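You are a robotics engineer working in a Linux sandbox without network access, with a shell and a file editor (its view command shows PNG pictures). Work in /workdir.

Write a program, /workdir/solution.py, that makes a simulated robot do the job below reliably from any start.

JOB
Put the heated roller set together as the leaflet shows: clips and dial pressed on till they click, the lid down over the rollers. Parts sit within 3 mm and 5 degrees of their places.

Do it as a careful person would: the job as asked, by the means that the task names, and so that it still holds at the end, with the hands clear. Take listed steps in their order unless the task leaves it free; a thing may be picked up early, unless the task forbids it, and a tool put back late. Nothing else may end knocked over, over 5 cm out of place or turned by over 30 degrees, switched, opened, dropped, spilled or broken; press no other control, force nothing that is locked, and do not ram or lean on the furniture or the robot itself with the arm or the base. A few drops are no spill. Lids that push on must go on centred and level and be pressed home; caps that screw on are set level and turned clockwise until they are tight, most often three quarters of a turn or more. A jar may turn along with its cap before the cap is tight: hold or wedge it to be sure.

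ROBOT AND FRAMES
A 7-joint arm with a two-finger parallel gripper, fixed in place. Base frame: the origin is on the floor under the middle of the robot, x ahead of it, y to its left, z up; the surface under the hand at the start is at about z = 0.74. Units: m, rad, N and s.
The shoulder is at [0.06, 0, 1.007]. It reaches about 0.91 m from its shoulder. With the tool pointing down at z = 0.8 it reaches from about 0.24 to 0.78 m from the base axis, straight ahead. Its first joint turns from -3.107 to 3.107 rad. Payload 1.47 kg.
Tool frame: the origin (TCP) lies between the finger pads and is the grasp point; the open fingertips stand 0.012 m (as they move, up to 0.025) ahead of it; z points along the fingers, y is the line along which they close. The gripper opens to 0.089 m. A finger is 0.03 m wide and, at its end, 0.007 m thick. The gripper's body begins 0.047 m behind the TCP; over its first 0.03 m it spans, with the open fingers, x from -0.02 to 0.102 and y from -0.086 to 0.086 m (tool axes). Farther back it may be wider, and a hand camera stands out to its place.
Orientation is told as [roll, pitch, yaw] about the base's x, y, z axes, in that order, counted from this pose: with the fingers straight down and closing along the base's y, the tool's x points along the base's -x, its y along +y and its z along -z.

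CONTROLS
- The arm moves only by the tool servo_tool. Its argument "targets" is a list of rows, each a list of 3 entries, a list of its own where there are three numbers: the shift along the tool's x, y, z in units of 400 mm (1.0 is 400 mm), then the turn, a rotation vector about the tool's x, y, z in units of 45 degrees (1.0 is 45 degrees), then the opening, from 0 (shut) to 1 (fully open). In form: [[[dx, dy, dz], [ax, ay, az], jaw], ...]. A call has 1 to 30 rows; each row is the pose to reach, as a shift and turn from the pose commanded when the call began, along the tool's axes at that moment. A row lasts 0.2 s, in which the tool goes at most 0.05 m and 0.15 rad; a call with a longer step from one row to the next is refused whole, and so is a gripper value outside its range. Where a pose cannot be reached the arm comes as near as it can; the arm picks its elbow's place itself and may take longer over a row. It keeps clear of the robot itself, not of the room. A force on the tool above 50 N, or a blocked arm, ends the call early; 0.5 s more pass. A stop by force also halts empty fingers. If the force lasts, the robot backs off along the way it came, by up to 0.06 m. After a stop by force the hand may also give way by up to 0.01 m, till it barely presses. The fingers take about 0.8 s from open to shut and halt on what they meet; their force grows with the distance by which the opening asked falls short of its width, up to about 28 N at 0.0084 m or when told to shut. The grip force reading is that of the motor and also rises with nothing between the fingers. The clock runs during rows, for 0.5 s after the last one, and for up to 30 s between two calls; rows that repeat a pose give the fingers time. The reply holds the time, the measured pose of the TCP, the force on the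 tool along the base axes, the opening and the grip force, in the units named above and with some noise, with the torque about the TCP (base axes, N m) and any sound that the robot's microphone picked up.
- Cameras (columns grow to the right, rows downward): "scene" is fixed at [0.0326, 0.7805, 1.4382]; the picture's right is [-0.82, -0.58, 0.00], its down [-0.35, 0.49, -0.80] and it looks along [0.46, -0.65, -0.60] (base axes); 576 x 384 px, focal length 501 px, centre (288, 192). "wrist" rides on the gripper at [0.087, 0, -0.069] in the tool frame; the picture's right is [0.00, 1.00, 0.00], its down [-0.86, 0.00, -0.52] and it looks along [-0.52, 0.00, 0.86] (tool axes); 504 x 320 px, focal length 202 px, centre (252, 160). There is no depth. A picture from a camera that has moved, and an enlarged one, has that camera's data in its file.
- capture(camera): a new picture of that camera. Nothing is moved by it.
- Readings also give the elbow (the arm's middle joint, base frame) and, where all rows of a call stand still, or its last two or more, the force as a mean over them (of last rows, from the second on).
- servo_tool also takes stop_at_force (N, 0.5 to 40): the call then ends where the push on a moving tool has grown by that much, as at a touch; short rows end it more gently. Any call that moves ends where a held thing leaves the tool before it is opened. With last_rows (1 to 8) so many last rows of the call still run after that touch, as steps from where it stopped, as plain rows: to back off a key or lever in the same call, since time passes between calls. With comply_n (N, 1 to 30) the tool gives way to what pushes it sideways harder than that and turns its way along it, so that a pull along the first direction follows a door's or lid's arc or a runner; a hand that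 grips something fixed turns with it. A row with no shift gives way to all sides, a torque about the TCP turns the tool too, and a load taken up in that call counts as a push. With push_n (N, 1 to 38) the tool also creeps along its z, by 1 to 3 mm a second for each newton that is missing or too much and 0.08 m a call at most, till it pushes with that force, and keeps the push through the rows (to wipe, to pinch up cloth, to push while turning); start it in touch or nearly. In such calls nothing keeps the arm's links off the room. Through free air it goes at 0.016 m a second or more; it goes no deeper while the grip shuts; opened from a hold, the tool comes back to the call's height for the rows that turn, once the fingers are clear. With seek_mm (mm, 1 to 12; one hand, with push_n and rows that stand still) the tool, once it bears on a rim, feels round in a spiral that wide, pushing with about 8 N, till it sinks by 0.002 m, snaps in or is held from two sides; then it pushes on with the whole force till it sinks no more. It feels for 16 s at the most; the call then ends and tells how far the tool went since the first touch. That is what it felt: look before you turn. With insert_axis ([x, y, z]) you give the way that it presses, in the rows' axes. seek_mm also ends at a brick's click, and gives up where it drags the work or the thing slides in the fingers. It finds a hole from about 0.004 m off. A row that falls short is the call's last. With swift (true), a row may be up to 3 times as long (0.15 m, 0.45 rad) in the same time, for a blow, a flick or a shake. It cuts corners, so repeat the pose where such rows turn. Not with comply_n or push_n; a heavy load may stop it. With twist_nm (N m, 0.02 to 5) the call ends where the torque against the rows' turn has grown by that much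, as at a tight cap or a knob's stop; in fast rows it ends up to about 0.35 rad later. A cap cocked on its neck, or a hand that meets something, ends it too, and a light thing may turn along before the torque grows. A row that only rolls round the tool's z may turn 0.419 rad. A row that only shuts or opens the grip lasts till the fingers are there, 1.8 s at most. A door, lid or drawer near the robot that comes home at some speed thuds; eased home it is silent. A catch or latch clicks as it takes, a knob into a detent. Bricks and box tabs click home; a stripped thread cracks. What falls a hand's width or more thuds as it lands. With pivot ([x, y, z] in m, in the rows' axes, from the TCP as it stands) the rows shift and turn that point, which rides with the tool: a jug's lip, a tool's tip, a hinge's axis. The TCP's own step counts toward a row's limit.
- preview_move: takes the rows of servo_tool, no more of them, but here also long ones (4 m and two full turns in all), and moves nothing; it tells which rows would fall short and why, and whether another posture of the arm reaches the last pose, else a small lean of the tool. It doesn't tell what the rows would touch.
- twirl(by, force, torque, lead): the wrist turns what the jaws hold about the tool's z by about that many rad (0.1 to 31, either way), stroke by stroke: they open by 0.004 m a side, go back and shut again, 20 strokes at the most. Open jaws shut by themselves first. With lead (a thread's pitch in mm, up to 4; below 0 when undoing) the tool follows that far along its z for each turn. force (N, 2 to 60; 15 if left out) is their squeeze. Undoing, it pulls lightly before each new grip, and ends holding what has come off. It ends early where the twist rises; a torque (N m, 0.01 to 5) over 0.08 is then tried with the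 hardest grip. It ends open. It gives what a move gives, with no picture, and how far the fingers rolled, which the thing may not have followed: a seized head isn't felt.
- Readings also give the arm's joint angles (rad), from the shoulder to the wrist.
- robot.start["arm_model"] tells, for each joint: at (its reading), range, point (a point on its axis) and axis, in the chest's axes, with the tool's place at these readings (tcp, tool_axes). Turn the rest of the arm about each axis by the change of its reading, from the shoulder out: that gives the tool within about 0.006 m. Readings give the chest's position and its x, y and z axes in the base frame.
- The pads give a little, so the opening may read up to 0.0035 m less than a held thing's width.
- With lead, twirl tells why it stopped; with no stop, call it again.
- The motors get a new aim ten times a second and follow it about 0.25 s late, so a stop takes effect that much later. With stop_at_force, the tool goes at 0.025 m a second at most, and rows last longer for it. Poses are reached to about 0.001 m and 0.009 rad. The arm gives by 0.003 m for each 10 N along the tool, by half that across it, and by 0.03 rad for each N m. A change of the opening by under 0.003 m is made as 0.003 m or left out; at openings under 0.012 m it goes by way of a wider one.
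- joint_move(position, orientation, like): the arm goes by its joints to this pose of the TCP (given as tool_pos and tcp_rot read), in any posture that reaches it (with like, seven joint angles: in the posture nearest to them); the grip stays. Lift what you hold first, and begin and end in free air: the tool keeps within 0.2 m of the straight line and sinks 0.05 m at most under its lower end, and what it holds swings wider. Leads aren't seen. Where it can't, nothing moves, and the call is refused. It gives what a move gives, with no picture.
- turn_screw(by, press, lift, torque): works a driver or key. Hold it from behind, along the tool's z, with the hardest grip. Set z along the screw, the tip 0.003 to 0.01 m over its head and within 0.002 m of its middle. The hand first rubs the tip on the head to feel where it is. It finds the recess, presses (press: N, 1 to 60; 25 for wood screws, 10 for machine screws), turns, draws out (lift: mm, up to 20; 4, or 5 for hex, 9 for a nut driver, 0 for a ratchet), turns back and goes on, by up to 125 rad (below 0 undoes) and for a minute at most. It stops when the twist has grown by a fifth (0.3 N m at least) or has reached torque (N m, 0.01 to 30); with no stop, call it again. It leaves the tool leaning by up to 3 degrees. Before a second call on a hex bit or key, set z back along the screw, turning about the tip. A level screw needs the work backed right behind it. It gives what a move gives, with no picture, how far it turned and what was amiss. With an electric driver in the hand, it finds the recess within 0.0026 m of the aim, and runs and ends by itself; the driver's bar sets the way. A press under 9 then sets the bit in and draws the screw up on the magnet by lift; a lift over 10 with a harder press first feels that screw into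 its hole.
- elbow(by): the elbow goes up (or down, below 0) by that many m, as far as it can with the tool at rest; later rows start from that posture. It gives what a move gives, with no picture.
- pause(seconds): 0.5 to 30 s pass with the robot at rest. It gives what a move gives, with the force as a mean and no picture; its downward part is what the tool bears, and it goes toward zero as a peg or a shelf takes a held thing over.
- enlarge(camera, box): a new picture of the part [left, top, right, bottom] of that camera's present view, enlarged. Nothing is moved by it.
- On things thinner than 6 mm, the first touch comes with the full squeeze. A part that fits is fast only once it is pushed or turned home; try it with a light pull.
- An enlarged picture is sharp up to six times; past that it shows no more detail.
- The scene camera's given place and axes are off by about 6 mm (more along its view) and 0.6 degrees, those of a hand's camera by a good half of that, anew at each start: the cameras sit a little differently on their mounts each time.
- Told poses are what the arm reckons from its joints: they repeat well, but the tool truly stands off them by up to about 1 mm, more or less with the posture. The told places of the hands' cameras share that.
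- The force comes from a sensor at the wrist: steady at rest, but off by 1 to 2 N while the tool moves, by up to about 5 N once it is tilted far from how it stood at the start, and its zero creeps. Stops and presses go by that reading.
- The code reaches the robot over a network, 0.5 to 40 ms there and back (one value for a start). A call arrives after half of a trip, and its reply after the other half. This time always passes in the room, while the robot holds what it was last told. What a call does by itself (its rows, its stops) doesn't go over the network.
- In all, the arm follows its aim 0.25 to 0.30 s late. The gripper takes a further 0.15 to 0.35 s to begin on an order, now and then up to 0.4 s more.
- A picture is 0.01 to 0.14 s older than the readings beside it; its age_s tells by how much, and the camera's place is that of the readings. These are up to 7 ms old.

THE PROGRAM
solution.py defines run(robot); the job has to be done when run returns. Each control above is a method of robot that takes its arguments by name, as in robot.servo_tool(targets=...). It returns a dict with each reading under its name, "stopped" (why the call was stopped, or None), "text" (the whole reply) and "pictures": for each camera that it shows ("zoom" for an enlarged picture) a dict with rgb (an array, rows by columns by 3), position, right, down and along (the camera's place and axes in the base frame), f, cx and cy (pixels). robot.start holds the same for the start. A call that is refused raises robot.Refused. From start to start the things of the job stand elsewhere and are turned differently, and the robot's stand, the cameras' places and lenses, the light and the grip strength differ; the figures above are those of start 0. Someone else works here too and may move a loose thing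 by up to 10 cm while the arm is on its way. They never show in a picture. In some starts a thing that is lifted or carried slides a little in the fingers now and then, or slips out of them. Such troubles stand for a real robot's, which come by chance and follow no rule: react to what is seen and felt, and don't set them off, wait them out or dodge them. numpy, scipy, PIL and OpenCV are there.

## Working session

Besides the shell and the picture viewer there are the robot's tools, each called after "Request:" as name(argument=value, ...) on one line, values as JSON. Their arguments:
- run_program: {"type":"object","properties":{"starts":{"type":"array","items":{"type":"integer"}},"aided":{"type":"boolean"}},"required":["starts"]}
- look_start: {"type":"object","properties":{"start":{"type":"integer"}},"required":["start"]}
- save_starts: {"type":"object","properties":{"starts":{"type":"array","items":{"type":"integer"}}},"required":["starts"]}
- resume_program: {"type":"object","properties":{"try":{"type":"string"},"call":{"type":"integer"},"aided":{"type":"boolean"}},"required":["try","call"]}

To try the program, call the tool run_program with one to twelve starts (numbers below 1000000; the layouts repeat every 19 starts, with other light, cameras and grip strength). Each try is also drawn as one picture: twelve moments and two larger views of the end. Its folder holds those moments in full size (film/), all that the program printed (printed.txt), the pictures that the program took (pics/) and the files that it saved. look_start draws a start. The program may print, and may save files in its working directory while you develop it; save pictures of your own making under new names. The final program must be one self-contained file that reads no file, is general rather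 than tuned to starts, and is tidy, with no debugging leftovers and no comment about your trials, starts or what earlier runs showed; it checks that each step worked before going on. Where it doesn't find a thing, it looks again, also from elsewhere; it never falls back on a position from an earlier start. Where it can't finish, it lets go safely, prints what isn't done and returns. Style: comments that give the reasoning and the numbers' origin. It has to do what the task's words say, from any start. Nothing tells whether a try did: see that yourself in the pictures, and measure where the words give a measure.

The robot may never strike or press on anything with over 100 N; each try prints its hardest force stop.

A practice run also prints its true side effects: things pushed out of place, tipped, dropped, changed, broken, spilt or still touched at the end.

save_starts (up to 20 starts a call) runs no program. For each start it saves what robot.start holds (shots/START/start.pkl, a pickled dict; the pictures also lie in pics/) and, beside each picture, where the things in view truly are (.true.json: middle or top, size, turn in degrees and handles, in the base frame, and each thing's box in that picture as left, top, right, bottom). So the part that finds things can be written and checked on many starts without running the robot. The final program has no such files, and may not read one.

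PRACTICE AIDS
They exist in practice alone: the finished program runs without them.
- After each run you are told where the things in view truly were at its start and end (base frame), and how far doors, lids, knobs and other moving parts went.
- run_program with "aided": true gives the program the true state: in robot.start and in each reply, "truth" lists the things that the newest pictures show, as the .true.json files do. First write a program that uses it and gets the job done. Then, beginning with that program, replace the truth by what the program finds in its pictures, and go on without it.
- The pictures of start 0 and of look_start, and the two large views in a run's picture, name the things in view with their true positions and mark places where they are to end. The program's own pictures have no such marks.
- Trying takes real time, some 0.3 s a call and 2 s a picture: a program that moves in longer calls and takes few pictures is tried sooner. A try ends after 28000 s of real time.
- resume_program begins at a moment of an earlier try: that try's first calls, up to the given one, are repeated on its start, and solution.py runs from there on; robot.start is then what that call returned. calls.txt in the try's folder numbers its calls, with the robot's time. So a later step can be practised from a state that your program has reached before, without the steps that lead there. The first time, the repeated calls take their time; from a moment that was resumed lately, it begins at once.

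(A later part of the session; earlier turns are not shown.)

```bash
cd /workdir && cat src/50_find.py
```

```text
# ---------------------------------------------------------------- finding things

WORKSPACE = ((0.22, -0.72), (0.98, 0.68))       # all that the arm can reach of the table, and a rim


def find_warmer(views, table, kind):
    """The warmer is a light plate in a dark frame: slide that pattern over the table, at every yaw."""
    step = 0.004
    grid = level_grid(*WORKSPACE, step, table + DECK + 0.004)
    total, count = np.zeros(grid.shape[:2], np.float32), np.zeros(grid.shape[:2], np.float32)
    for view in views:
        grey = np.log(cv2.blur(view.smooth.max(-1), (3, 3)) + 10)
        pixels = view.project(grid)
        seen = view.sees(pixels)
        total += seen * np.clip(sample(grey, pixels) - np.median(grey[view.open]), -0.7, 0.15)
        count += seen
    plan = np.pad(total / np.maximum(count, 1), 45)
    local = level_grid((-0.18, -0.18), (0.181, 0.181), step, 0.01)
    found = []
    for yaw in rad(np.arange(0, 360, 4)):
        points = local @ yawed(yaw)
        plate = box_distance(points, *PLATE_BOX) < -0.003
        frame = (box_distance(points, *BODY) < 0) & (box_distance(points, *PLATE_BOX) > 0)
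        pattern = (plate / plate.sum() - frame / frame.sum()).astype(np.float32)
        score = cv2.matchTemplate(plan, pattern, cv2.TM_CCORR)
        at = np.unravel_index(score.argmax(), score.shape)
        found.append((score[at], Pose((*grid[at][:2], table), yawed(yaw))))
    score, pose = max(found, key=lambda f: f[0])
    warmer = fit(Thing(kind, pose), views, (0.01, 0.01, 0.001, 1e-4, 1e-4, 0.1), (0.008, 0.005, 0.003, 0.002))
    return warmer if score > 0.25 and warmer.quality > 0.3 else None


def plate_white(views, warmer):
    """The plate's colour, which is white in truth: it tells the cast of the light and the camera."""
    points = warmer(level_grid((-0.1, -0.01), (0.1, 0.01), 0.004, PLATE).reshape(-1, 3))
    return np.median(np.vstack([sample(v.chroma, v.project(points))[v.sees(v.project(points))] for v in views]), axis=0)


def find_dots(view, warmer):
    """Centres of the white dots round the spindle, as (index, pixel) pairs; the guess may be 15 mm off."""
    step = 0.0002
    grid = level_grid(SPINDLE - 0.036, SPINDLE + 0.036, step, DOTS[0, 2])
    pixels = view.project(warmer.pose(grid))
    plan = cv2.GaussianBlur(sample(view.smooth.mean(-1), pixels), (0, 0), 1.5)
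    relief = cv2.morphologyEx(plan, cv2.MORPH_TOPHAT, cv2.getStructuringElement(cv2.MORPH_ELLIPSE, (21, 21)))
    relief *= grow(~view.sees(pixels), 10) == 0
    cells = np.round((DOTS - grid[0, 0])[:, :2] / step).astype(int)
    at_dots = np.array([relief[i - 75:i + 76, j - 75:j + 76] for i, j in cells])
    score = np.sqrt(at_dots).sum(0) + 3 * np.sqrt(np.sort(at_dots, 0)[2])       # many faint ones beat one glint
    shift = np.array(np.unravel_index(score.argmax(), score.shape)) - 75
    pairs = []
    for k, (i, j) in enumerate(cells + shift):
        window = np.s_[i - 11:i + 12, j - 11:j + 12]
        weight = np.maximum(relief[window] - 0.5 * relief[window].max(), 0)
        if relief[window].max() > 25 and weight.sum() - weight[1:-1, 1:-1].sum() < 0.02 * weight.sum():
            pairs.append((k, np.tensordot(weight, pixels[window], 2) / weight.sum()))
    return pairs if len(pairs) >= 4 else []


def dot_poses(arm, warmer, count=7):
    """Tool poses for looking at the dots, each chosen for what it adds to the knowledge of the camera's mount."""
    spindle = warmer.pose(SPINDLE)
    bearing = np.arctan2(spindle[1], spindle[0])
    options = []
    for twist, lean, x, y, distance in itertools.product(range(-120, 121, 40), (0, 15, 30, 45), (-0.8, 0, 0.8),
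                                                         (-0.55, -0.1), (0.22, 0.27, 0.33)):
        R = tool_axes(bearing, rad(lean)) @ yawed(rad(twist))
        ray = unit(np.array([x, y, 1]))
        tool = Pose(spindle - R @ CAMERA(ray * distance), R)
        camera, hand = tool @ CAMERA, hand_at(tool, 0.02)
        steep = (camera.R @ ray)[2] < -np.cos(rad(36))          # flatter, and the posts hide the dots
        free = hand[:, 2].min() > arm.table + HEADROOM and hand[:, 0].max() < warmer.pose.p[0] + 0.17
        if steep and free and arm.kin.reaches(tool):
            # How a shift and a turn of the camera, and a shift of the dots, change where it sees them.
            J = np.hstack([np.eye(3), np.cross(ray * distance, np.eye(3)), camera.R.T])
            options.append((tool, J.T @ (np.eye(3) - 0.8 * np.outer(ray, ray)) @ J / 0.0004 ** 2))
    known, chosen = np.diag(1 / np.repeat((0.004, 0.007, 0.01), 3) ** 2), []
    while options and len(chosen) < count:
        tool, gain = options.pop(int(np.argmax([np.linalg.slogdet(known + gain)[1] for _, gain in options])))
        q = arm.kin.solve(tool)
        if q is not None:
            known = known + gain
            chosen.append((q[6], tool))
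    return [tool for _, tool in sorted(chosen, key=lambda c: c[0])]


def calibrate(sightings, warmer):
    """The camera's true mount and the warmer's pose that fit the dots in all views, and the worst view's miss in m."""
    def unpack(x):
        return Pose(x[:3], turn(x[3:6])), Pose(warmer.pose.p + x[6:9], yawed(warmer.pose.yaw + x[9]))

    def misses(x):
        mount, pose = unpack(x)
        for view, pairs in sightings:
            d = (view.told @ mount).local(pose(DOTS[[k for k, _ in pairs]]))
            yield d[:, :2] - (np.array([p for _, p in pairs]) - view.centre) / view.f * d[:, 2:]

    def weighed(x):
        """The dots of a view share the arm's error of some 0.4 mm; the mount is told to 4 mm and 0.007 rad."""
        rows = [np.r_[m.mean(0) / 0.0004, (m - m.mean(0)).ravel() / 0.00015] for m in misses(x)]
        return np.concatenate(rows + [x[:3] / 0.004, x[3:6] / 0.007])

    x = least_squares(weighed, np.zeros(10), x_scale=0.001, loss="soft_l1", f_scale=2).x
    return *unpack(x), max(np.linalg.norm(m.mean(0)) for m in misses(x))


class Ground:
    """Where the table is bare, and how high a thing stands: wood is far yellower than boards, leaflet or floor."""
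    STEP = 0.004

    def __init__(self, views, white, table):
        self.grid = level_grid(*WORKSPACE, self.STEP, table)
        self.bare = np.zeros(self.grid.shape[:2], bool)
        for view in views:
            pixels = view.project(self.grid)
            red, blue = np.moveaxis(sample(cv2.blur(view.chroma, (3, 3)), pixels) - white, -1, 0)
            self.bare |= view.sees(pixels) & (red - blue > 0.19) & (red + 0.6 * blue < 0.11)   # wood 0.25+, boards 0.1
        wide = cv2.morphologyEx((~self.bare).astype(np.uint8), cv2.MORPH_OPEN, np.ones((21, 21)))   # not parts' feet
        self.floors = table + BOARD * wide
        self.tops = self.floors.copy()
        self.ends = self.grid[0, self.bare.sum(0) > 15, 1][[0, -1]]

    def cells(self, points):
        cells = np.round((points[..., :2] - WORKSPACE[0]) / self.STEP).astype(int)
        return tuple(np.clip(cells[..., k], 0, self.bare.shape[k] - 1) for k in (0, 1))

    def floor(self, points):
        return self.floors[self.cells(points)]

    def top(self, points):
        return self.tops[self.cells(points)]

    def heap(self, points):
        """Something that is no part fills these points, which lie 8 mm apart: the hand is to keep over it."""
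        heights = np.zeros_like(self.tops)
        np.maximum.at(heights, self.cells(points), points[:, 2] + 0.008)
        self.tops = np.maximum(self.tops, cv2.dilate(heights, np.ones((5, 5))))


def peaks(score, grid, apart, count):
    """The grid points of the highest scores, some way apart."""
    score = score.copy()
    for _ in range(count):
        at = np.unravel_index(score.argmax(), score.shape)
        yield score[at], grid[at]
        score[np.linalg.norm(grid - grid[at], axis=-1) < apart] = -np.inf


def find_lid(views, table):
    """The knob is a spot darker than all round it, which all views put at one place; the edges tell the yaw."""
    step = 0.003
    grid = level_grid(*WORKSPACE, step, table + BOARD + 0.091)
    radius = np.linalg.norm(level_grid((-0.033, -0.033), (0.034, 0.034), step, 0), axis=-1)
    darkness = np.full(grid.shape[:2], np.inf)
    for view in views:
        pixels = view.project(grid)
        grey = cv2.blur(sample(np.log(view.smooth.max(-1) + 10), pixels), (4, 4))
        around = cv2.erode(grey, (np.abs(radius - 0.030) < 0.002).astype(np.uint8))
        darkness = np.where(grow(~view.sees(pixels), 0.038 / step), darkness, np.minimum(darkness, around - grey))
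    darkness = cv2.GaussianBlur(np.where(np.isfinite(darkness), np.maximum(darkness, 0), 0), (0, 0), 0.006 / step)

    def edginess(lid):
        outlines = [(view, *visible_outline(lid, view)[1:]) for view in views]
        return sum(np.minimum(edge_strength(view, pixels, normals, np.arange(-8, 9) / 2).max(1), 4).sum()
                   for view, pixels, normals in outlines if len(pixels))

    found = []
    for _, knob in peaks(darkness, grid, 0.04, 4):
        guess = max((Thing(LID, Pose(knob - 0.091 * UP, yawed(a))) for a in rad(np.arange(0, 180, 3))), key=edginess)
        found.append(fit(guess, views, (0.01, 0.01, 0.005, 0.02, 0.02, 0.1), (0.012, 0.008, 0.004, 0.002, 0.0015)))
    lid = max(found, key=lambda thing: thing.quality)
    return lid if lid.quality > 0.35 else None


def point_dial(dial, views):
    """Turn the dial about its axis till its pointer lies on the reddest radius; that redness is returned too."""
    angles = rad(np.arange(0, 360, 2))
    radii = np.array([[yawed(a) @ (0, r, DIAL.height) for r in np.linspace(0.004, 0.010, 7)] for a in angles])
    total, count = np.zeros(len(angles)), np.zeros(len(angles))
    for view in views:
        pixels = view.project(dial.pose(radii))
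        total += (sample(view.chroma[..., 0], pixels) * view.sees(pixels)).sum(1)
        count += view.sees(pixels).sum(1)
    red = total / np.maximum(count, 1)
    return Thing(DIAL, dial.pose @ Pose(R=yawed(angles[red.argmax()])), dial.quality), red.max() - np.median(red)


def find_dial(views, white, table):
    """The pointer is a short, dark red stroke on white; the dial's middle lies 7 mm from it, toward one end."""
    guesses = []
    for view in views:
        green = view.smooth[..., 1]
        around = cv2.morphologyEx(green, cv2.MORPH_CLOSE, np.ones((7, 7)))
        strokes = blobs((green < 0.88 * around) & (around > np.median(green[view.open])) & view.open)
        for pixels, floor in itertools.product([p for p in strokes if 5 <= len(p) <= 100], (table, table + BOARD)):
            points = view.onto(pixels, floor + DIAL.height)
            middle = points.mean(0)
            _, sizes, axes = np.linalg.svd((points - middle) / np.sqrt(len(points)), full_matrices=False)
            beside = sample(view.chroma, view.project(middle + 0.004 * np.outer((-1, 1), axes[1])))
            red = view.chroma[pixels[:, 1], pixels[:, 0], 0].mean() - beside[:, 0].mean()
            if 0.0014 < sizes[0] < 0.004 and sizes[1] < 0.0013 and np.abs(beside - white).max() < 0.12 and red > 0.05:
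                guesses += [Thing(DIAL, Pose(middle - 0.007 * way - DIAL.height * UP, yawed(np.arctan2(-way[0], way[1]))))
                            for way in (axes[0], -axes[0])]
    found = [point_dial(fit(guess, views, (0.004, 0.004, 0.003, 0.05, 0.05, 0.1), (0.003, 0.002, 0.0015, 0.001)), views)
             for guess in guesses]
    return max((dial for dial, red in found if red > 0.05 and dial.quality > 0.42), key=lambda d: d.quality, default=None)


def attitudes(kind, step):
    """The ways in which a part can rest, at yaws a step apart: poses over a floor at z = 0, its middle at x = y = 0."""
    if isinstance(kind, Clip):
        tilts = (0, 90, -90, 180)               # it lies as an arch or on its back
    else:
        tilts = (0, 93 if isinstance(kind, Roller) else 90, 180)            # the flange props a lying roller
    for tilt in tilts:
        R = turn((rad(tilt), 0, 0))
        rim = np.vstack(kind.pieces + [ring(r, z) for r, z, _ in kind.solids if isinstance(kind, Roller)]) @ R.T
        middle = R @ (0, 0, kind.height / 2)
        resting = Pose((-middle[0], -middle[1], -rim[:, 2].min()), R)
        either_end = len(kind.twins) == 2
        span = 1 if isinstance(kind, Roller) and tilt in (0, 180) else 180 if either_end and tilt else 360
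        if not (either_end and tilt == 180):
            yield from (Pose(R=yawed(yaw)) @ resting for yaw in rad(np.arange(0, span, step)))


class PartSearch:
    """Explains the pink or purple pixels of some views, part by part."""

    def __init__(self, views, white, colour, known, floor):
        self.views, self.colour, self.floor = views, colour, floor
        self.masks, self.votes, self.taken = [], [], []
        for view in views:
            masks = colour_masks(view, white)
            own, other = masks[colour], masks["purple" if colour == "pink" else "pink"]
            unsure = ~view.open | other
            for thing in known:
                if thing.kind is LID:           # tinted much like a pale clip
                    behind = grow(silhouette(thing, view), 3) > 0
                    own = own & ~(behind & (masks["tint"] < 0.33))
            self.masks.append(own)
            self.votes.append(np.where(own, 1, np.where(unsure, 0, -1)).astype(np.float32))
        for thing in known:
            if thing.kind.colour:
                self.explain(thing)

    def explain(self, thing):
        for view, votes in zip(self.views, self.votes):
            votes[(grow(silhouette(thing, view), 0.0015 * view.scale(thing.middle)) > 0) & (votes > 0)] = 0
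        self.taken.append(thing)

    def matter(self, grid):
        """Where something unexplained of this colour is: some view says so, and none says otherwise."""
        votes = np.array([sample(votes, view.project(grid), cv2.INTER_NEAREST) for view, votes in zip(self.views, self.votes)])
        return (votes > 0).any(0) & (votes >= 0).all(0)

    def agreement(self, thing):
        """Share of the silhouette that has the colour, and share that no other part has explained yet."""
        votes = np.concatenate([v[silhouette(thing, view) > 0] for view, v in zip(self.views, self.votes)])
        return (votes > 0).sum() / max((votes != 0).sum(), 1), (votes > 0).sum() / max(len(votes), 1)

    def guesses(self, spot, kinds):
        """The best pose near the spot for each way of resting: colour inside the silhouette, none just outside."""
        offsets = level_grid((-0.03, -0.03), (0.031, 0.031), 0.002, 0)
        centre, windows = spot + 0.02 * UP, []
        for view, votes in zip(self.views, self.votes):
            scale, middle = view.scale(centre), view.project(centre)
            if view.inside(middle, -0.02 * scale):
                half, more = int(0.05 * scale), int(0.05 * scale)
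                corner = np.round(middle).astype(int) - half
                patch = sample(votes, np.dstack(np.meshgrid(*[np.arange(c - more, c + 2 * half + 1 + more) for c in corner])),
                               cv2.INTER_NEAREST)
                windows.append((view, scale, corner, np.array([2 * half + 1] * 2), patch,
                                view.project(centre + offsets) - middle + more))
        found = []
        for kind in kinds:
            for pose in attitudes(kind, 15):
                thing, score = Thing(kind, pose.shifted(spot)), np.zeros(offsets.shape[:2])
                for view, scale, corner, size, patch, shifts in windows:
                    inside = silhouette(thing, view, corner, size)
                    pattern = (2.0 * inside - grow(inside, 0.003 * scale)).astype(np.float32)
                    score += sample(cv2.matchTemplate(patch, pattern, cv2.TM_CCORR), shifts) / scale ** 2
                at = np.unravel_index(score.argmax(), score.shape)
                found.append((score[at], Thing(kind, thing.pose.shifted(offsets[at]))))
        return [thing for _, thing in sorted(found, key=lambda f: -f[0])]

    def part_at(self, spot, kinds):
        tried, best, best_score = [], None, 0
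        for guess in self.guesses(spot, kinds):
            if any(t.kind is guess.kind and np.linalg.norm(t.middle - guess.middle) < 0.008
                   and np.linalg.norm(turn_of(t.pose.R.T @ guess.pose.R)) < rad(25) for t in tried):
                continue
            tried.append(guess)
            thing = fit(guess, self.views, (0.01, 0.01, 0.004, 0.03, 0.03, 0.3), (0.006, 0.004, 0.003, 0.0015, 0.001),
                        masks=self.masks)
            coloured, fresh = self.agreement(thing)
            score = thing.quality * coloured ** 2
            if coloured > 0.8 and fresh > 0.25 and thing.quality > 0.4 and score > best_score:
                best, best_score = thing, score
            if len(tried) == 5:
                break
        return best

    def run(self, kinds):
        """The parts, and points of whatever else has this colour (the cloth, mostly)."""
        step = 0.004
        grid = level_grid(*WORKSPACE, step, 0)
        grid[..., 2] = self.floor(grid)
        parts, done = [], np.zeros(grid.shape[:2], bool)
        for _ in range(30):
            matter = self.matter(grid + 0.012 * UP) | self.matter(grid + 0.024 * UP)
            depth = cv2.distanceTransform(matter.astype(np.uint8), cv2.DIST_L2, 5) * step
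            bulk = grow(depth > 0.045, 0.075 / step) > 0      # far wider than any huddle of parts
            dense = cv2.GaussianBlur(matter.astype(np.float32), (0, 0), 0.008 / step) * (~bulk & ~done)
            at = np.unravel_index(dense.argmax(), dense.shape)
            if dense[at] < 0.33:
                break
            part = self.part_at(grid[at], kinds)
            if part:
                parts.append(part)
                self.explain(part)
            else:
                done |= np.linalg.norm(grid - grid[at], axis=-1) < 0.03
        solid = cv2.morphologyEx(matter.astype(np.uint8), cv2.MORPH_OPEN, np.ones((3, 3))) > 0
        rest = grid[::2, ::2][solid[::2, ::2]]
        rest = np.vstack([rest + z * UP for z in np.arange(0.006, 0.08, 0.008)])
        return parts, rest[self.matter(rest)]
```

```bash
cd /workdir && cat src/60_scene.py src/70_plan.py
```

```text
# ---------------------------------------------------------------- what stands where

# Places of the camera (x, y) 0.4 m over the table, and the tool's lean: with the fingers all but shut, the first
# set shows most of the table twice. The second is for things that the first does not find.
SURVEYS = ([(0.46, 0.32, 30), (0.68, 0.32, 25), (0.68, 0, 25), (0.68, -0.32, 25), (0.46, -0.32, 30), (0.46, 0, 30)],
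           [(0.40, -0.16, 15), (0.58, -0.44, 30), (0.74, -0.16, 32), (0.74, 0.16, 32), (0.58, 0.44, 30), (0.40, 0.16, 15)])
COLOURS = {"pink": (SMALL_CLIP, SMALL_ROLLER), "purple": (LARGE_CLIP, LARGE_ROLLER)}


class Scene:
    """The table as last seen, kept up to date as parts are moved."""

    def __init__(self, arm, eye):
        self.arm, self.eye = arm, eye
        self.filled = []                        # seats that have their parts
        self.loose = []
        self.warmer = self.white = self.ground = None
        self.calibrated = False
        self.far = 0                            # the greatest x at which a thing has been seen

    def assembly(self):
        return Warmer([Thing(seat.kind, seat.pose) for seat in self.filled if seat.kind is not LID])

    def seated(self):
        return [Thing(seat.kind, self.warmer @ seat.pose) for seat in self.filled]

    def on_warmer(self, part):
        return box_distance(self.warmer.local(part.middle) * (1, 1, 0), *BODY) <= 0

    def missing(self):
        """The names, with their counts, of the parts that are neither seated nor known to lie about."""
        free = collections.Counter(seat.kind.name for step in STEPS for seat in step if seat not in self.filled)
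        return free - collections.Counter(part.kind.name for part in self.loose)

    def survey(self):
        """Look over the whole table; if something is missing, from further places too."""
        views = []
        for places in SURVEYS:
            for x, y, lean in places:
                R = tool_axes(0, rad(lean))
                tool = Pose(np.array([x, y, self.arm.table + 0.4]) - R @ CAMERA.p, R)
                self.arm.travel(self.arm.kin.drawn_in(tool), jaw=0.014)
                views.append(self.eye.doubled())
            warmer = find_warmer(views, self.arm.table, self.assembly())
            if warmer is None:
                continue
            if not self.calibrated:
                warmer = self.calibrate(warmer)
                for view in views:
                    view.remount(self.eye.mount)
            self.warmer = warmer.pose
            self.take_stock(views)
            if not self.missing():
                break
        if warmer is None:
            raise Trouble("the warmer is not to be seen")

    def calibrate(self, warmer):
        """The camera sits a little off its told place: measure that on the dots, and the table's height with it."""
        sightings = []
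        for tool in dot_poses(self.arm, warmer):
            self.arm.travel(tool)
            view = self.eye.close(cube(warmer.pose(SPINDLE), (0.03, 0.03, 0)))
            sightings.append((view, find_dots(view, warmer)))
        good = [sighting for sighting in sightings if sighting[1]]
        if len(good) < 5 or not sightings[-1][1]:
            raise Trouble("the warmer's dots are not where they were")
        mount, pose, miss = calibrate(good, warmer)
        if miss > 0.0015:                       # more than the arm's error explains
            raise Trouble("the warmer did not keep still")
        self.eye.mount, self.arm.table, self.calibrated = mount, pose.p[2], True
        return Thing(warmer.kind, pose)

    def take_stock(self, views):
        self.white = plate_white(views, self.warmer)
        self.ground = Ground(views, self.white, self.arm.table)
        self.loose = []
        wanted = self.missing()
        found = [find_lid(views, self.arm.table) if LID.name in wanted else None,
                 find_dial(views, self.white, self.arm.table) if DIAL.name in wanted else None]
        self.loose = [thing for thing in found if thing]
        for colour, kinds in COLOURS.items():
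            parts, rest = PartSearch(views, self.white, colour, self.loose + self.seated(), self.ground.floor).run(kinds)
            self.loose += parts
            self.ground.heap(rest)
        things = self.loose + [Thing(BARE_WARMER, self.warmer)]
        self.far = max([self.far] + [thing.corners()[:, 0].max() for thing in things])

    def clearance(self, points, spare):
        """How near the points come to what must not be touched, and to the loose parts. The part that is being
        handled, and a roller under it, stand at the point spare and do not count."""
        x, y, z = points.T
        # The leaflet stands 0.03 m or more behind all else and leans back by 30 degrees; walls may stand at the
        # table's ends. A floor can be neared more closely than things, as its height is known best.
        fixed = min((self.far + 0.025 + 0.5 * (z - self.arm.table) - x).min(), y.min() - self.ground.ends[0],
                    self.ground.ends[1] - y.max(), (z - self.ground.top(points)).min() + 0.003)
        low = points[z < self.arm.table + self.arm.headroom]

        def nearest(things):
            gaps = [0.01]
            for thing in things:
                middle = thing.middle
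                if np.hypot(*(middle - spare)[:2]) > 0.008:
                    near = low[np.hypot(low[:, 0] - middle[0], low[:, 1] - middle[1]) < thing.kind.extent + 0.01]
                    gaps += [thing.distance(near).min()] if len(near) else []
            return min(gaps)

        on_warmer = self.warmer.local(low)
        on_warmer = on_warmer[np.hypot(on_warmer[:, 0], on_warmer[:, 1]) < 0.19]
        return min(fixed, BARE_WARMER.distance(on_warmer).min(initial=1), nearest(self.seated())), nearest(self.loose)

    def free_spots(self):
        """Roomy places on the bare table, near the robot, where a part can be stood to take it anew."""
        grid = self.ground.grid
        room = cv2.distanceTransform(np.pad(self.ground.bare, 1).astype(np.uint8), cv2.DIST_L2, 5)[1:-1, 1:-1] * Ground.STEP
        for thing in self.loose + [Thing(BARE_WARMER, self.warmer)]:
            room = np.minimum(room, thing.distance(grid + 0.015 * UP))
        reach = np.hypot(grid[..., 0], grid[..., 1])            # at 0.5 m the hand can lean both ways
        handy = np.minimum(room, 0.09) - 0.3 * np.abs(reach - 0.5) - 0.1 * np.abs(grid[..., 1] + 0.1)
        return [spot for score, spot in peaks(np.where(room > 0.045, handy, -np.inf), grid, 0.12, 3) if np.isfinite(score)]


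# ---------------------------------------------------------------- choosing grasps

Grasp = collections.namedtuple("Grasp", "tool width cost")          # tool: its pose in the part's frame
Goal = collections.namedtuple("Goal", "pose seat cost")             # without a seat: a stop on the table
Move = collections.namedtuple("Move", "cost part grasp opening goal release")
ROOM = ((0.004, 0), (0.0015, 0), (0.001, 0.006))                    # gap kept round the hand; how far loose parts may be brushed
BALL = unit(skin(((-1, -1, -1), (1, 1, 1)), 0.5))                   # directions all round


def pinch(frame, lean, width, depth, cost=0.0, most=0.007):
    """A grasp that closes along the frame's y, leans toward its x and has the pads' lowest edge depth under its
    origin. Leaning pads reach down with a corner, so that corner is brought nearer to the origin, by up to most."""
    R = tool_axes(0, lean)
    x = np.clip(-PAD_HALF * lean / rad(45), -most, most)
    point = (0, 0, (PAD_HALF - abs(x)) * np.sin(abs(lean)) - depth)
    return Grasp(frame @ Pose(point - R @ (x, 0, fingertip(width)), R), width, cost)


def grasps(part, floor):
    """Flat pads hold a round wall at any lean about the line along which they close."""
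    kind = part.kind
    if part.stance:
        end = Pose() if part.stance > 0 else kind.over
        depth = min(0.024, kind.height - kind.wall[0] - 0.0035)     # the pads end 3.5 mm over what is below
        turns = [(a, 0) for a in range(0, 360, 15)]
        if isinstance(kind, Clip):              # the wall goes on for 39 degrees past its widest line
            turns = [(side + a, (a / 35) ** 4) for side in (0, 180) for a in (0, -15, 15, -28, 28, -38, 38)]
        for (a, cost), lean in itertools.product(turns, (0, 10, 20, 30, 40, 50, -15, -30, -40)):
            yield pinch(end @ Pose((0, 0, kind.height), yawed(rad(a + 90))), rad(lean), 2 * kind.radius, depth, cost)
        return
    axis = part.pose.R[:, 2]
    side = unit(np.cross(UP, axis))
    depth = min(0.012, part.middle[2] - floor - 0.0025)
    for way in (1, -1):
        along = part.pose.inv() @ Pose(part.middle, np.c_[way * axis, way * side, np.cross(axis, side)])
        for lean, shift in itertools.product((0, 15, 25, 30, 35, 45, 50, 55, 60), (0, -0.007, 0.007)):
            for sign in (1, -1)[:1 + bool(lean)]:
                yield pinch(along @ Pose((shift, 0, 0)), rad(sign * lean), 2 * kind.radius, depth, 30 * abs(shift), 0.02)
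        if isinstance(kind, Clip):              # by its two ends
            for lean in (0, 15, 30, 40, -15, -30):
                yield pinch(along @ Pose(R=yawed(rad(90))), rad(lean), kind.height, depth, 0.3)


class Planner:
    """Finds the next move: straight to a seat, or by way of the table where no one grasp serves both ends."""

    def __init__(self, scene, failed):
        self.scene, self.kin, self.failed = scene, scene.arm.kin, failed
        self.margin, self.brush = ROOM[-1]

    def strain(self, tool):
        """How awkward a tool pose is: by its lean, the wrist's twist and the arm's stretch."""
        if tool.R[2, 2] > -np.cos(rad(66)) or not self.kin.reaches(tool):
            return np.inf
        wrist = tool((0, 0, -0.247)) - self.kin.shoulder
        twist = wrap(tool.yaw - np.arctan2(wrist[1], wrist[0]))
        tried = sum(np.linalg.norm(bad.p - tool.p) < 0.03 and np.trace(bad.R.T @ tool.R) > 2.85 for bad in self.failed)
        stretch = max(0, abs(self.kin.stretch(tool) - 0.43) - 0.15)
        return (0.5 * (np.arccos(min(1, -tool.R[2, 2])) / rad(45)) ** 2 + 0.5 * (twist / rad(120)) ** 4
                + 0.5 * (stretch / 0.05) ** 2 + 2 * tried)

    def opening(self, tool, width, spare):
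        """The widest useful opening at which the hand has room in this pose, or None."""
        for opening in (width + 0.014, width + 0.007):
            fixed, loose = self.scene.clearance(hand_at(tool, opening), spare)
            if fixed > self.margin and loose > self.margin - self.brush:
                q = self.kin.solve(tool)
                if q is None or self.kin.solve(self.scene.arm.hover(tool)) is None:
                    return None
                elbow, wrist = self.kin.forward(q)[1][[3, 5]]
                forearm = wrist + np.outer((0, 0.05, 0.10, 0.15), unit(elbow - wrist))[:, None] + 0.06 * BALL
                return opening if min(self.scene.clearance(forearm.reshape(-1, 3), spare)) > 0.005 else None
        return None

    def places(self, kind, grasp, goals):
        """The goals that a part held so might be brought to, as (cost, goal), the cheapest first."""
        options = [(goal.cost + self.strain(goal.pose @ twin @ grasp.tool), goal._replace(pose=goal.pose @ twin))
                   for goal in goals for twin in kind.twins]
        return sorted((option for option in options if option[0] < np.inf), key=lambda option: option[0])

    def move(self, part, goals):
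        """The cheapest move of this part to one of the goals, or None."""
        floor = part.corners()[:, 2].min()
        picks = [(grasp.cost + self.strain(part.pose @ grasp.tool), grasp) for grasp in grasps(part, floor)]
        best = Move(np.inf, *[None] * 5)
        for cost, grasp in sorted(picks, key=lambda pick: pick[0]):
            if cost >= best.cost:
                break
            places = [place for place in self.places(part.kind, grasp, goals) if cost + place[0] < best.cost - 0.05]
            opening = places and self.opening(part.pose @ grasp.tool, grasp.width, part.middle)
            for more, goal in places[:10] if opening else ():
                release = self.opening(goal.pose @ grasp.tool, grasp.width, Thing(part.kind, goal.pose).middle)
                if release:
                    tight = 0.3 * (opening < grasp.width + 0.01)
                    best = min(best, Move(cost + more + tight, part, grasp, opening, goal, release), key=lambda m: m.cost)
                    break
        return best if best.part else None

    def stops(self, kind, stance, onward):
        """Poses of that stance on the table from which the part can go on to one of the onward goals."""
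        things = [Thing(kind, pose.shifted(spot)) for spot in self.scene.free_spots() for pose in attitudes(kind, 45)]
        moves = [self.move(thing, onward) for thing in things if thing.stance == stance and kind is not LID]
        return [Goal(move.part.pose, None, move.cost + 0.7) for move in moves if move]

    def next_move(self, parts, seats):
        """One grasp turns a part by a right angle at most, so the way back from a seat leads over a stop on its
        foot, one lying and one on its head. Each stop counts as much as an awkward pose. Room is better than none,
        and loose parts are brushed aside only when nothing else is left."""
        for self.margin, self.brush in ROOM:
            goals = {part.kind: [Goal(self.scene.warmer @ seat.pose, seat, 0) for seat in seats if seat.takes(part.kind)]
                     for part in parts}
            moves = [self.move(part, goals[part.kind]) for part in parts]
            for count, stance in enumerate((1, 0, -1), 1):
                if any(move and move.cost < 1.5 * count for move in moves):
                    break
                stops = {kind: self.stops(kind, stance, onward) for kind, onward in goals.items()}
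                goals = {kind: onward + stops[kind] for kind, onward in goals.items()}
                moves += [self.move(part, stops[part.kind]) for part in parts]
            if any(moves):
                return min(filter(None, moves), key=lambda move: move.cost)
        return None
```

```bash
cd /workdir && cat src/80_job.py debug.py dev.py summ.py show.sh
```

```text
# ---------------------------------------------------------------- the job

class Job:
    def __init__(self, robot):
        self.arm = Arm(robot)
        self.eye = Eye(self.arm)
        self.scene = Scene(self.arm, self.eye)
        self.failed = []                        # tool poses that went wrong; the planner tries others first
        self.planner = Planner(self.scene, self.failed)
        self.move = None                        # the move under way

    # ---- close looks

    def refit(self, guesses, view, spread, others=(), axes=np.eye(3)):
        """The best fit from some guesses, each tried by its colour's border first and by edges alone."""
        kind = guesses[0].kind
        masks = [colour_masks(view, self.scene.white)[kind.colour]] if kind.colour else None
        found = []
        for guess in guesses:
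            for reaches in ((0.007, 0.005, 0.003, 0.0015, 0.001, 0.0006), (0.002, 0.0015, 0.001, 0.0006)):
                thing = fit(guess, [view], spread, reaches, others, masks, axes, guesses[0].pose)
                if kind is DIAL:
                    thing = fit(point_dial(thing, [view])[0], [view], spread, (0.001, 0.0006, 0.0006), others, None, axes)
                found.append(thing)
        return max(found, key=lambda thing: thing.quality)

    def look_at(self, part, turns=(0,)):
        """Measure a part from close by; it may have been moved since it was last seen, or turned by about so much."""
        view = self.eye.close(np.vstack([cube(corner, 0.012) for corner in part.corners()]))
        others = [thing for thing in self.scene.loose + self.scene.seated()
                  if np.linalg.norm(thing.middle - part.middle) > 0.001]
        guesses = [Thing(part.kind, part.pose @ Pose(R=yawed(rad(a)))) for a in turns]
        seen = self.refit(guesses, view, (0.004, 0.004, 0.002, 0.03, 0.03, 0.15), others)
        if seen.quality < 0.45:
            raise Trouble(f"the {part.kind.name} is not where it was")
        return seen

    def look_in_hand(self):
        """Measure how the part sits in the fingers. The pads centre it and square it, but let it slide along them,
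        turn about their closing line and roll about its own axis."""
        arm = self.arm
        self.check_grip()
        view = self.eye.close(arm.pose(np.vstack([cube(corner, 0.008) for corner in arm.held.corners()])))
        part, closing = Thing(arm.held.kind, arm.pose @ arm.held.pose), arm.pose.R[:, 1]
        along = part.pose.R[:, 2] if abs(part.pose.R[:, 2] @ closing) < 0.7 else part.pose.R[:, 1]
        across = unit(np.cross(closing, along))
        guesses = [Thing(part.kind, part.pose.raised(-sag)) for sag in (0, 0.006)]
        seen = self.refit(guesses, view, (0.001, 0.003, 0.003, 0.1, 0.15, 0.015),
                          axes=np.c_[closing, np.cross(across, closing), across])
        if seen.quality < 0.4:
            raise Trouble(f"the {part.kind.name} does not sit in the fingers as it should")
        arm.held = Thing(part.kind, arm.pose.inv() @ seen.pose)

    def look_at_warmer(self, seat):
        """Measure the warmer round a seat. The same camera has just measured the part from the same place, so
        the errors of arm and camera drop out between the two."""
        arm, scene = self.arm, self.scene
        half = (0.13, 0.08, 0) if seat.kind is LID else (0.07, 0.07, 0)
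        view = self.eye.close(scene.warmer(cube((*seat.pose.p[:2], 0.07), half)))
        seen = fit(Thing(scene.assembly(), scene.warmer), [view], (0.003, 0.003, 0.001, 1e-4, 1e-4, 0.02),
                   (0.004, 0.002, 0.0015, 0.001), [Thing(arm.held.kind, arm.pose @ arm.held.pose)])
        if seen.quality < 0.45:
            raise Trouble("the warmer is not where it was")
        scene.warmer = seen.pose

    # ---- taking and setting down

    def check_grip(self):
        if self.arm.opening < self.move.grasp.width - 0.006:
            self.arm.drop()

    def grasp(self):
        """Go over the move's part, look at it, and close the fingers on it."""
        arm, move = self.arm, self.move
        arm.travel(arm.hover(move.part.pose @ move.grasp.tool), jaw=FULL_OPENING)
        part = self.look_at(move.part)
        self.move = move._replace(part=part)
        tool = part.pose @ move.grasp.tool
        over_it = part.corners()[:, 2].max() + 0.008 - hand_at(tool, move.opening)[:, 2].min()
        arm.lower(tool.raised(over_it + 0.012 * self.scene.on_warmer(part)), jaw=move.opening)
        if not arm.feel(tool, 6) and arm.pose.p[2] > tool.p[2] + 0.004:
            self.failed.append(tool)
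            raise Trouble(f"the fingers met something on the way to the {part.kind.name}")
        held = Thing(part.kind, arm.pose.inv() @ part.pose)
        arm.grip(0)
        if abs(arm.opening - move.grasp.width) > 0.005:
            self.failed.append(tool)
            arm.grip(max(arm.opening + 0.008, move.opening))
            raise Trouble(f"the fingers did not close on the {part.kind.name} alone")
        arm.held = Thing(part.kind, held.pose.shifted((0, -held.middle[1] * (part.kind is not LID), 0)))

    def take(self):
        arm, part = self.arm, self.move.part
        self.grasp()
        self.scene.loose.remove(part)
        if self.scene.on_warmer(part):          # gently, so that a roller stays on its post
            arm.move(arm.kin.drawn_in(arm.aim.raised(0.06)), 0.005)
        arm.rise()
        self.check_grip()

    def carry(self, pose):
        self.arm.travel(self.arm.hover(pose @ self.arm.held.pose.inv()))
        self.look_in_hand()

    def let_go(self, opening):
        self.arm.held = None
        self.arm.grip(opening)
        self.arm.rise()

    def set_down(self, pose, opening):
        """Onto the table or a board, by touch."""
        arm, kind = self.arm, self.arm.held.kind
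        tool = pose @ arm.held.pose.inv()
        arm.lower(tool.raised(0.012))
        self.check_grip()
        arm.feel(tool.raised(-0.006), 3)
        self.let_go(opening)
        self.scene.loose.append(Thing(kind, pose))

    # ---- seating

    def slide_on(self, seat, twin):
        """Bring the part down onto its seat; if it catches on the way, lift it, measure again and retry."""
        arm = self.arm
        for _ in range(4):
            self.look_at_warmer(seat)
            tool = self.scene.warmer @ seat.pose @ twin @ arm.held.pose.inv()
            arm.lower(tool.raised(seat.mouth - seat.pose.p[2] + 0.006))
            self.check_grip()
            arm.feel(tool.raised(-0.004), 8)
            self.check_grip()
            if arm.pose.p[2] < tool.p[2] + 0.005:
                return tool
            arm.rise()
            self.look_in_hand()
        raise Trouble(f"the {seat.kind.name} does not go on")

    def plan_in_place(self, part, seat):
        """A move that takes a part where it sits and leaves it square on its seat."""
        self.move = self.planner.move(part, [Goal(self.scene.warmer @ seat.pose, seat, 0)])
        if self.move is None:
            raise Trouble(f"there is no room to work on the {seat.kind.name}")

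    def press_with_fingertips(self, seat):
        """A part slides in the fingers at about 16 N, which may be too little for the click: push on its top.
        On a clip's thin wall the tips only stay if they squeeze the roller, and slide down it."""
        arm, kind = self.arm, seat.kind
        part = Thing(kind, self.scene.warmer @ seat.pose)
        self.plan_in_place(part, seat)
        R = (part.pose @ self.move.grasp.tool).R
        width = 0 if kind is DIAL else 2 * kind.radius - 0.0058
        corner = -np.sign(R[2, 0]) * (PAD_HALF - 0.003) * (abs(R[2, 0]) > 0.1)      # leaning pads touch with that
        touch = Pose(part.pose((0, 0, kind.height + 0.002)) - R @ (corner, 0, fingertip(width)), R)
        arm.travel(arm.hover(touch), jaw=width and width + 0.008)
        arm.lower(touch.raised(0.02))
        arm.feel(touch.raised(0.002), 6)
        if width:
            arm.grip(width - 0.003)
        arm.push(touch, 36 if width else 28)
        self.let_go(width and width + 0.008)

    def seat(self):
        arm, scene, goal, kind = self.arm, self.scene, self.move.goal, self.move.part.kind
        seat = goal.seat
        arm.clicked = False
        tool = self.slide_on(seat, (scene.warmer @ seat.pose).inv() @ goal.pose)
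        if seat.clicks and not arm.clicked:
            arm.push(tool, 20)
        if kind is LID:
            arm.headroom = HEADROOM + DECK - BOARD
        self.let_go(self.move.release)
        for _ in range(2 if kind is DIAL else 1):
            if seat.clicks and not arm.clicked:
                self.press_with_fingertips(seat)
        pose = scene.warmer @ seat.pose
        if seat.clicks and not arm.clicked:     # it is taken off again; a clip is then tried the other way up
            scene.loose.append(Thing(DIAL, pose) if kind is DIAL else Thing(seat.kind.tried, pose @ kind.over))
            return
        seen = self.look_at(Thing(seat.kind, pose))
        miss = pose.inv() @ seen.pose
        print(f"{seat.kind.name}: off by {np.round(miss.p * 1000, 1)} mm, {np.round(np.degrees(turn_of(miss.R)), 1)} deg")
        if np.linalg.norm(seen.middle - Thing(kind, pose).middle) > 0.003 and not seat.clicks:
            scene.loose.append(seen)
        else:
            scene.filled.append(seat)

    def square(self, seat):
        """Look straight down on a clip and, if its gap is off, turn it; its roller turns with it on the post."""
        arm, scene = self.arm, self.scene
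        for _ in range(3):
            pose = scene.warmer @ seat.pose
            R = tool_axes(np.arctan2(pose.p[1], pose.p[0]), LOOK_DOWN)
            arm.travel(arm.hover(Pose(pose((0, -0.02, 0)) - R @ CAMERA.p, R)))
            seen = self.look_at(Thing(seat.kind, pose), turns=(0, -8, 8, -16, 16))
            error = wrap(seen.pose.yaw - pose.yaw)
            print(f"{seat.kind.name}: off by {np.degrees(error):.1f} deg")
            if abs(error) < rad(2.5):
                return
            self.plan_in_place(seen, seat)
            self.grasp()
            arm.held = None
            about = Pose(seen.pose.p, yawed(-error)) @ Pose(-seen.pose.p)
            arm.move(about @ arm.aim, rest=1)
            self.let_go(self.move.release)
        raise Trouble(f"a {seat.kind.name} does not stay square")

    # ---- the whole

    def work(self):
        """Go on from the present state; any Trouble leads back here, to a fresh look at the table."""
        arm, scene = self.arm, self.scene
        arm.rise()
        if arm.held:
            arm.travel(arm.hover(self.move.part.pose @ arm.held.pose.inv()))
            self.set_down(self.move.part.pose, self.move.opening)
        scene.survey()
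        for step in STEPS:
            if step[0].kind is LID:
                for seat in STEPS[2]:
                    self.square(seat)
            while seats := [seat for seat in step if seat not in scene.filled]:
                parts = [part for part in scene.loose if any(seat.takes(part.kind) for seat in seats)]
                self.move = self.planner.next_move([part for part in parts if scene.on_warmer(part)] or parts, seats)
                if self.move is None:
                    raise Trouble(f"no {seats[0].kind.name} can be taken")
                self.take()
                self.carry(self.move.goal.pose)
                if self.move.goal.seat:
                    self.seat()
                else:
                    self.set_down(self.move.goal.pose, self.move.release)


def run(robot):
    job = Job(robot)
    for _ in range(5):
        try:
            job.work()
            print("done")
            return
        except Trouble as trouble:
            print(f"Looking again: {trouble}.")
    print("not done")


# ======================================================== DEBUG HARNESS (never in the final file)
import time as _time, traceback as _tb, pickle as _pk
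np.set_printoptions(precision=4, suppress=True, linewidth=200)
_LOG = open('log.txt', 'w'); _N = [0]; _TRUTH = []; _CALLS = [0]; _LAST = [None]
def _log(*a):
    _LOG.write(f'[{_CALLS[0]}] ' + ' '.join(str(x) for x in a) + '\n'); _LOG.flush()
_print = print
def print(*a):
    _log('PRINT', *a)
    if 'off by' not in str(a[0]): _print(*a)
def _draw(view, things, tag):
    im = np.clip(view.rgb, 0, 255).astype(np.uint8).copy()
    im[~view.open] = im[~view.open] // 2 + np.array([0, 0, 40], np.uint8)
    for t in things:
        for u in visible_outline(t, view)[1]: cv2.circle(im, tuple(np.round(u).astype(int).tolist()), 0, (0, 255, 0), -1)
    cv2.putText(im, f'{_CALLS[0]} {tag}', (3, 14), 0, 0.5, (255, 255, 0), 1)
    cv2.imwrite(f'v{_CALLS[0]:04d}.jpg', im[..., ::-1], [1, 92])
def _dump(v): return dict(rgb=np.clip(v.rgb + 0.5, 0, 255).astype(np.uint8), p=v.told.p, R=v.told.R, f=v.f, c=v.centre, o=v.opening)
def _ang(T): return 'L%.0f tw%.0f' % (np.degrees(np.arccos(min(1, -T.R[2, 2]))), np.degrees(wrap(T.yaw - np.arctan2(T.p[1], T.p[0] - .06))))
def _diff(a, b): return f'{np.round((a.middle - b.middle) * 1000, 1)}mm {np.round(np.degrees(turn_of(a.pose.R @ b.pose.R.T)), 1)}deg'
_refit = Job.refit
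def _refit2(self, guesses, view, spread, others=(), axes=np.eye(3)):
    r = _refit(self, guesses, view, spread, others, axes); where = 'hand' if self.arm.held else 'look'
    _log(f'  {where} {r.kind.name} q{r.quality:.2f}', _diff(r, guesses[0]), r.middle); _draw(view, [r], f'{where} q{r.quality:.2f}')
    _pk.dump(dict(view=_dump(view), mount=(self.eye.mount.p, self.eye.mount.R), white=self.scene.white, kind=r.kind.name, guess=(guesses[0].pose.p, guesses[0].pose.R), where=where,
                  others=[(o.kind.name, o.pose.p, o.pose.R) for o in others], truth=list(_TRUTH)), open(f'r{_CALLS[0]:04d}.pkl', 'wb'))
    return r
Job.refit = _refit2
_fit = fit
def fit(thing, views, *a, **k):
    r = _fit(thing, views, *a, **k)
    if isinstance(thing.kind, Warmer):
        _log(f'  warmer q{r.quality:.2f}', _diff(r, thing), r.pose.p, '%.1f' % np.degrees(r.pose.yaw))
        if len(views) == 1: _draw(views[0], [r], f'warmer q{r.quality:.2f}')
    return r
_stock = Scene.take_stock
def _stock2(self, views):
    _stock(self, views); _log('STOCK missing', dict(self.missing()), 'loose', len(self.loose), 'table %.4f' % self.arm.table, 'mount', self.eye.mount.p, 'minq %.2f' % min([t.quality for t in self.loose], default=1))
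    _pk.dump(dict(survey=[_dump(v) for v in views], mount=(self.eye.mount.p, self.eye.mount.R), warmer=(self.warmer.p, self.warmer.R), table=self.arm.table,
                  filled=[[s in self.filled for s in st] for st in STEPS], loose=[(o.kind.name, o.pose.p, o.pose.R) for o in self.loose]), open(f's{_CALLS[0]:04d}.pkl', 'wb'))
Scene.take_stock = _stock2
_next = Planner.next_move
def _T(t): return (t.kind.name + '!' * (isinstance(t.kind, Clip) and len(t.kind.twins) == 1), t.pose.p, t.pose.R)
def _next2(self, parts, seats):
    sc = self.scene
    _pk.dump(dict(mount=(sc.eye.mount.p, sc.eye.mount.R), table=sc.arm.table, white=sc.white, far=sc.far, warmer=(sc.warmer.p, sc.warmer.R), ground=sc.ground.__dict__,
                  filled=[[s in sc.filled for s in st] for st in STEPS], loose=[_T(t) for t in sc.loose], start=sc.arm.robot.start, aim=(sc.arm.aim.p, sc.arm.aim.R), jaw=sc.arm.jaw), open(f'm{_CALLS[0]:04d}.pkl', 'wb'))
    t = _time.process_time(); m = _next(self, parts, seats)
    if m: _log(f'MOVE {_T(m.part)[0]} {m.part.middle} st{m.part.stance} cost {m.cost:.1f} m{self.margin} {_ang(m.part.pose @ m.grasp.tool)} w{m.grasp.width:.3f} -> {"seat" if m.goal.seat else "table"} {m.goal.pose.p} up{m.goal.pose.R[2, 2]:.0f} {_ang(m.goal.pose @ m.grasp.tool)} {_time.process_time() - t:.0f}s')
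    return m
Planner.next_move = _next2
_feel = Arm.feel
def _feel2(self, goal, force, **o):
    r = _feel(self, goal, force, **o)
    _log(f'  feel {force} free={r} off {np.round((self.pose.p - goal.p) * 1000, 1)} F {np.round(self.force, 1)} o{self.opening:.4f} click={self.clicked}'); return r
Arm.feel = _feel2
_KINDS = {k.name: k for k in (DIAL, LID, LARGE_ROLLER, SMALL_ROLLER, LARGE_CLIP, SMALL_CLIP)}
_KINDS.update({k.name + '!': k.tried for k in (LARGE_CLIP, SMALL_CLIP)})
def _restore(sc, d):
    sc.eye.mount = Pose(*d['mount']); sc.arm.table = d['table']; sc.white = d['white']; sc.far = d['far']; sc.warmer = Pose(*d['warmer']); sc.calibrated = True
    sc.ground = Ground.__new__(Ground); sc.ground.__dict__.update(d['ground'])
    sc.filled = [s for st, fl in zip(STEPS, d['filled']) for s, f in zip(st, fl) if f]; sc.loose = [Thing(_KINDS[n], Pose(p, R)) for n, p, R in d['loose']]
_push = Arm.push
def _push2(self, touch, force):
    _follow = self.follow; out = []
    def f(*a, **k):
        r = _follow(*a, **k); out.append(f'{"" if r else "STOP "}{np.round((self.pose.p - touch.p) * 1000, 1)} F{np.round(self.force, 0)} o{self.opening:.4f} g{_LAST[0]["grip_force"]}'); return r
    self.follow = f
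    try: _push(self, touch, force)
    finally: del self.follow
    _log(f'  push {force}', ' | '.join(out), f'click={self.clicked}')
Arm.push = _push2
_run = run
def run(robot):
    _start = robot.start
    if _start['t'] > 0:
        import os
        d = _pk.load(open(open('/workdir/resume.txt').read().strip(), 'rb')); _start = dict(d['start']); _start.update({k: v for k, v in robot.start.items() if k not in ('pictures', 'arm_model', 'chest position', 'chest axes')})
        _survey = Scene.survey
        def once(self):
            Scene.survey = _survey; _restore(self, d); self.arm.aim = Pose(*d['aim']); self.arm.jaw = d['jaw']
        Scene.survey = once
    class Spy:
        start = _start; Refused = robot.Refused
        def __getattr__(s, n):
            def f(**k):
                _CALLS[0] += 1
                r = getattr(robot, n)(**k); _LAST[0] = r
                if r.get('truth'): _TRUTH[:] = r['truth']
                if n == 'joint_move': _log('  JOINT_MOVE')
                if r.get('heard') and r['heard'] != 'snap': _log('  HEARD', r['heard'])
                if r.get('stopped') and 'stop_at_force' not in k: _log('  STOPPED', r['stopped'], r.get('ft_force'))
                return r
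            return f
    t = _time.time()
    try: _run(Spy())
    except Exception: _log(_tb.format_exc()); _print(_tb.format_exc()[-600:])
    _log('real %.0f cpu %.0f' % (_time.time() - t, _time.process_time()))
import glob,pickle,time,sys
import numpy as np
np.set_printoptions(precision=4,suppress=True,linewidth=170)
exec(''.join(open(f).read() for f in sorted(glob.glob('/workdir/src/*.py'))))
def load(d,mount=None): return View(d['rgb'],Pose(d['p'],d['R']),d['f'],d['c'],mount or Pose(),d['o'])
def data(s):
    return pickle.load(open(sorted(glob.glob(f'/workdir/runs/*_start{s}/data.pkl'))[-1],'rb'))
def sheet(ims,cols,out='pics/a.png',scale=1):
    h=max(i.shape[0] for i in ims); w=max(i.shape[1] for i in ims); rows=-(-len(ims)//cols)
    W=np.zeros((h*rows,w*cols,3),np.uint8)
    for j,im in enumerate(ims):
        if im.ndim==2: im=np.dstack([im]*3)
        W[(j//cols)*h:(j//cols)*h+im.shape[0],(j%cols)*w:(j%cols)*w+im.shape[1]]=im
    if scale!=1: W=cv2.resize(W,None,fx=scale,fy=scale,interpolation=cv2.INTER_AREA)
    cv2.imwrite(out,W[...,::-1])
KINDS={k.name:k for k in (DIAL,LID,LARGE_ROLLER,SMALL_ROLLER,LARGE_CLIP,SMALL_CLIP)}; KINDS.update({k.name+'!':k.tried for k in (LARGE_CLIP,SMALL_CLIP)})
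def ang(T): return 'L%.0f tw%.0f'%(np.degrees(np.arccos(min(1,-T.R[2,2]))),np.degrees(wrap(T.yaw-np.arctan2(T.p[1],T.p[0]-.06))))
def state(f):
    d=pickle.load(open(f,'rb'))
    class R: start=d['start']
    job=Job(R); sc=job.scene
    sc.eye.mount=Pose(*d['mount']); sc.arm.table=d['table']; sc.white=d['white']; sc.far=d['far']; sc.warmer=Pose(*d['warmer']); sc.calibrated=True
    sc.ground=Ground.__new__(Ground); sc.ground.__dict__.update(d['ground'])
    sc.filled=[s for st,fl in zip(STEPS,d['filled']) for s,f in zip(st,fl) if f]; sc.loose=[Thing(KINDS[n],Pose(p,r)) for n,p,r in d['loose']]
    return job
import sys,glob,re
for d in sorted(glob.glob(f'runs/{sys.argv[1]}_start*'),key=lambda d:int(d.split('start')[1])):
    L=open(d+'/log.txt').read().split('\n')
    print('==',d,'moves',sum(' MOVE ' in l for l in L),'presses',sum('push 36' in l for l in L),'jm',sum('JOINT' in l for l in L),L[-2][:40])
    for i,l in enumerate(L):
        if re.search(r'Looking|HEARD|Traceback|Error|not done',l) or ('STOPPED' in l and 'push' not in L[i-1]+L[i+1]+L[i-2]) or ("STOCK" in l and '{}' not in l): print('  ',l[:150])
#!/bin/bash
awk -v a=$2 -v b=$3 '{n=substr($1,2)+0; if(n>=a&&n<=b)print}' /workdir/runs/$1/log.txt | cut -c1-${4:-165}
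```

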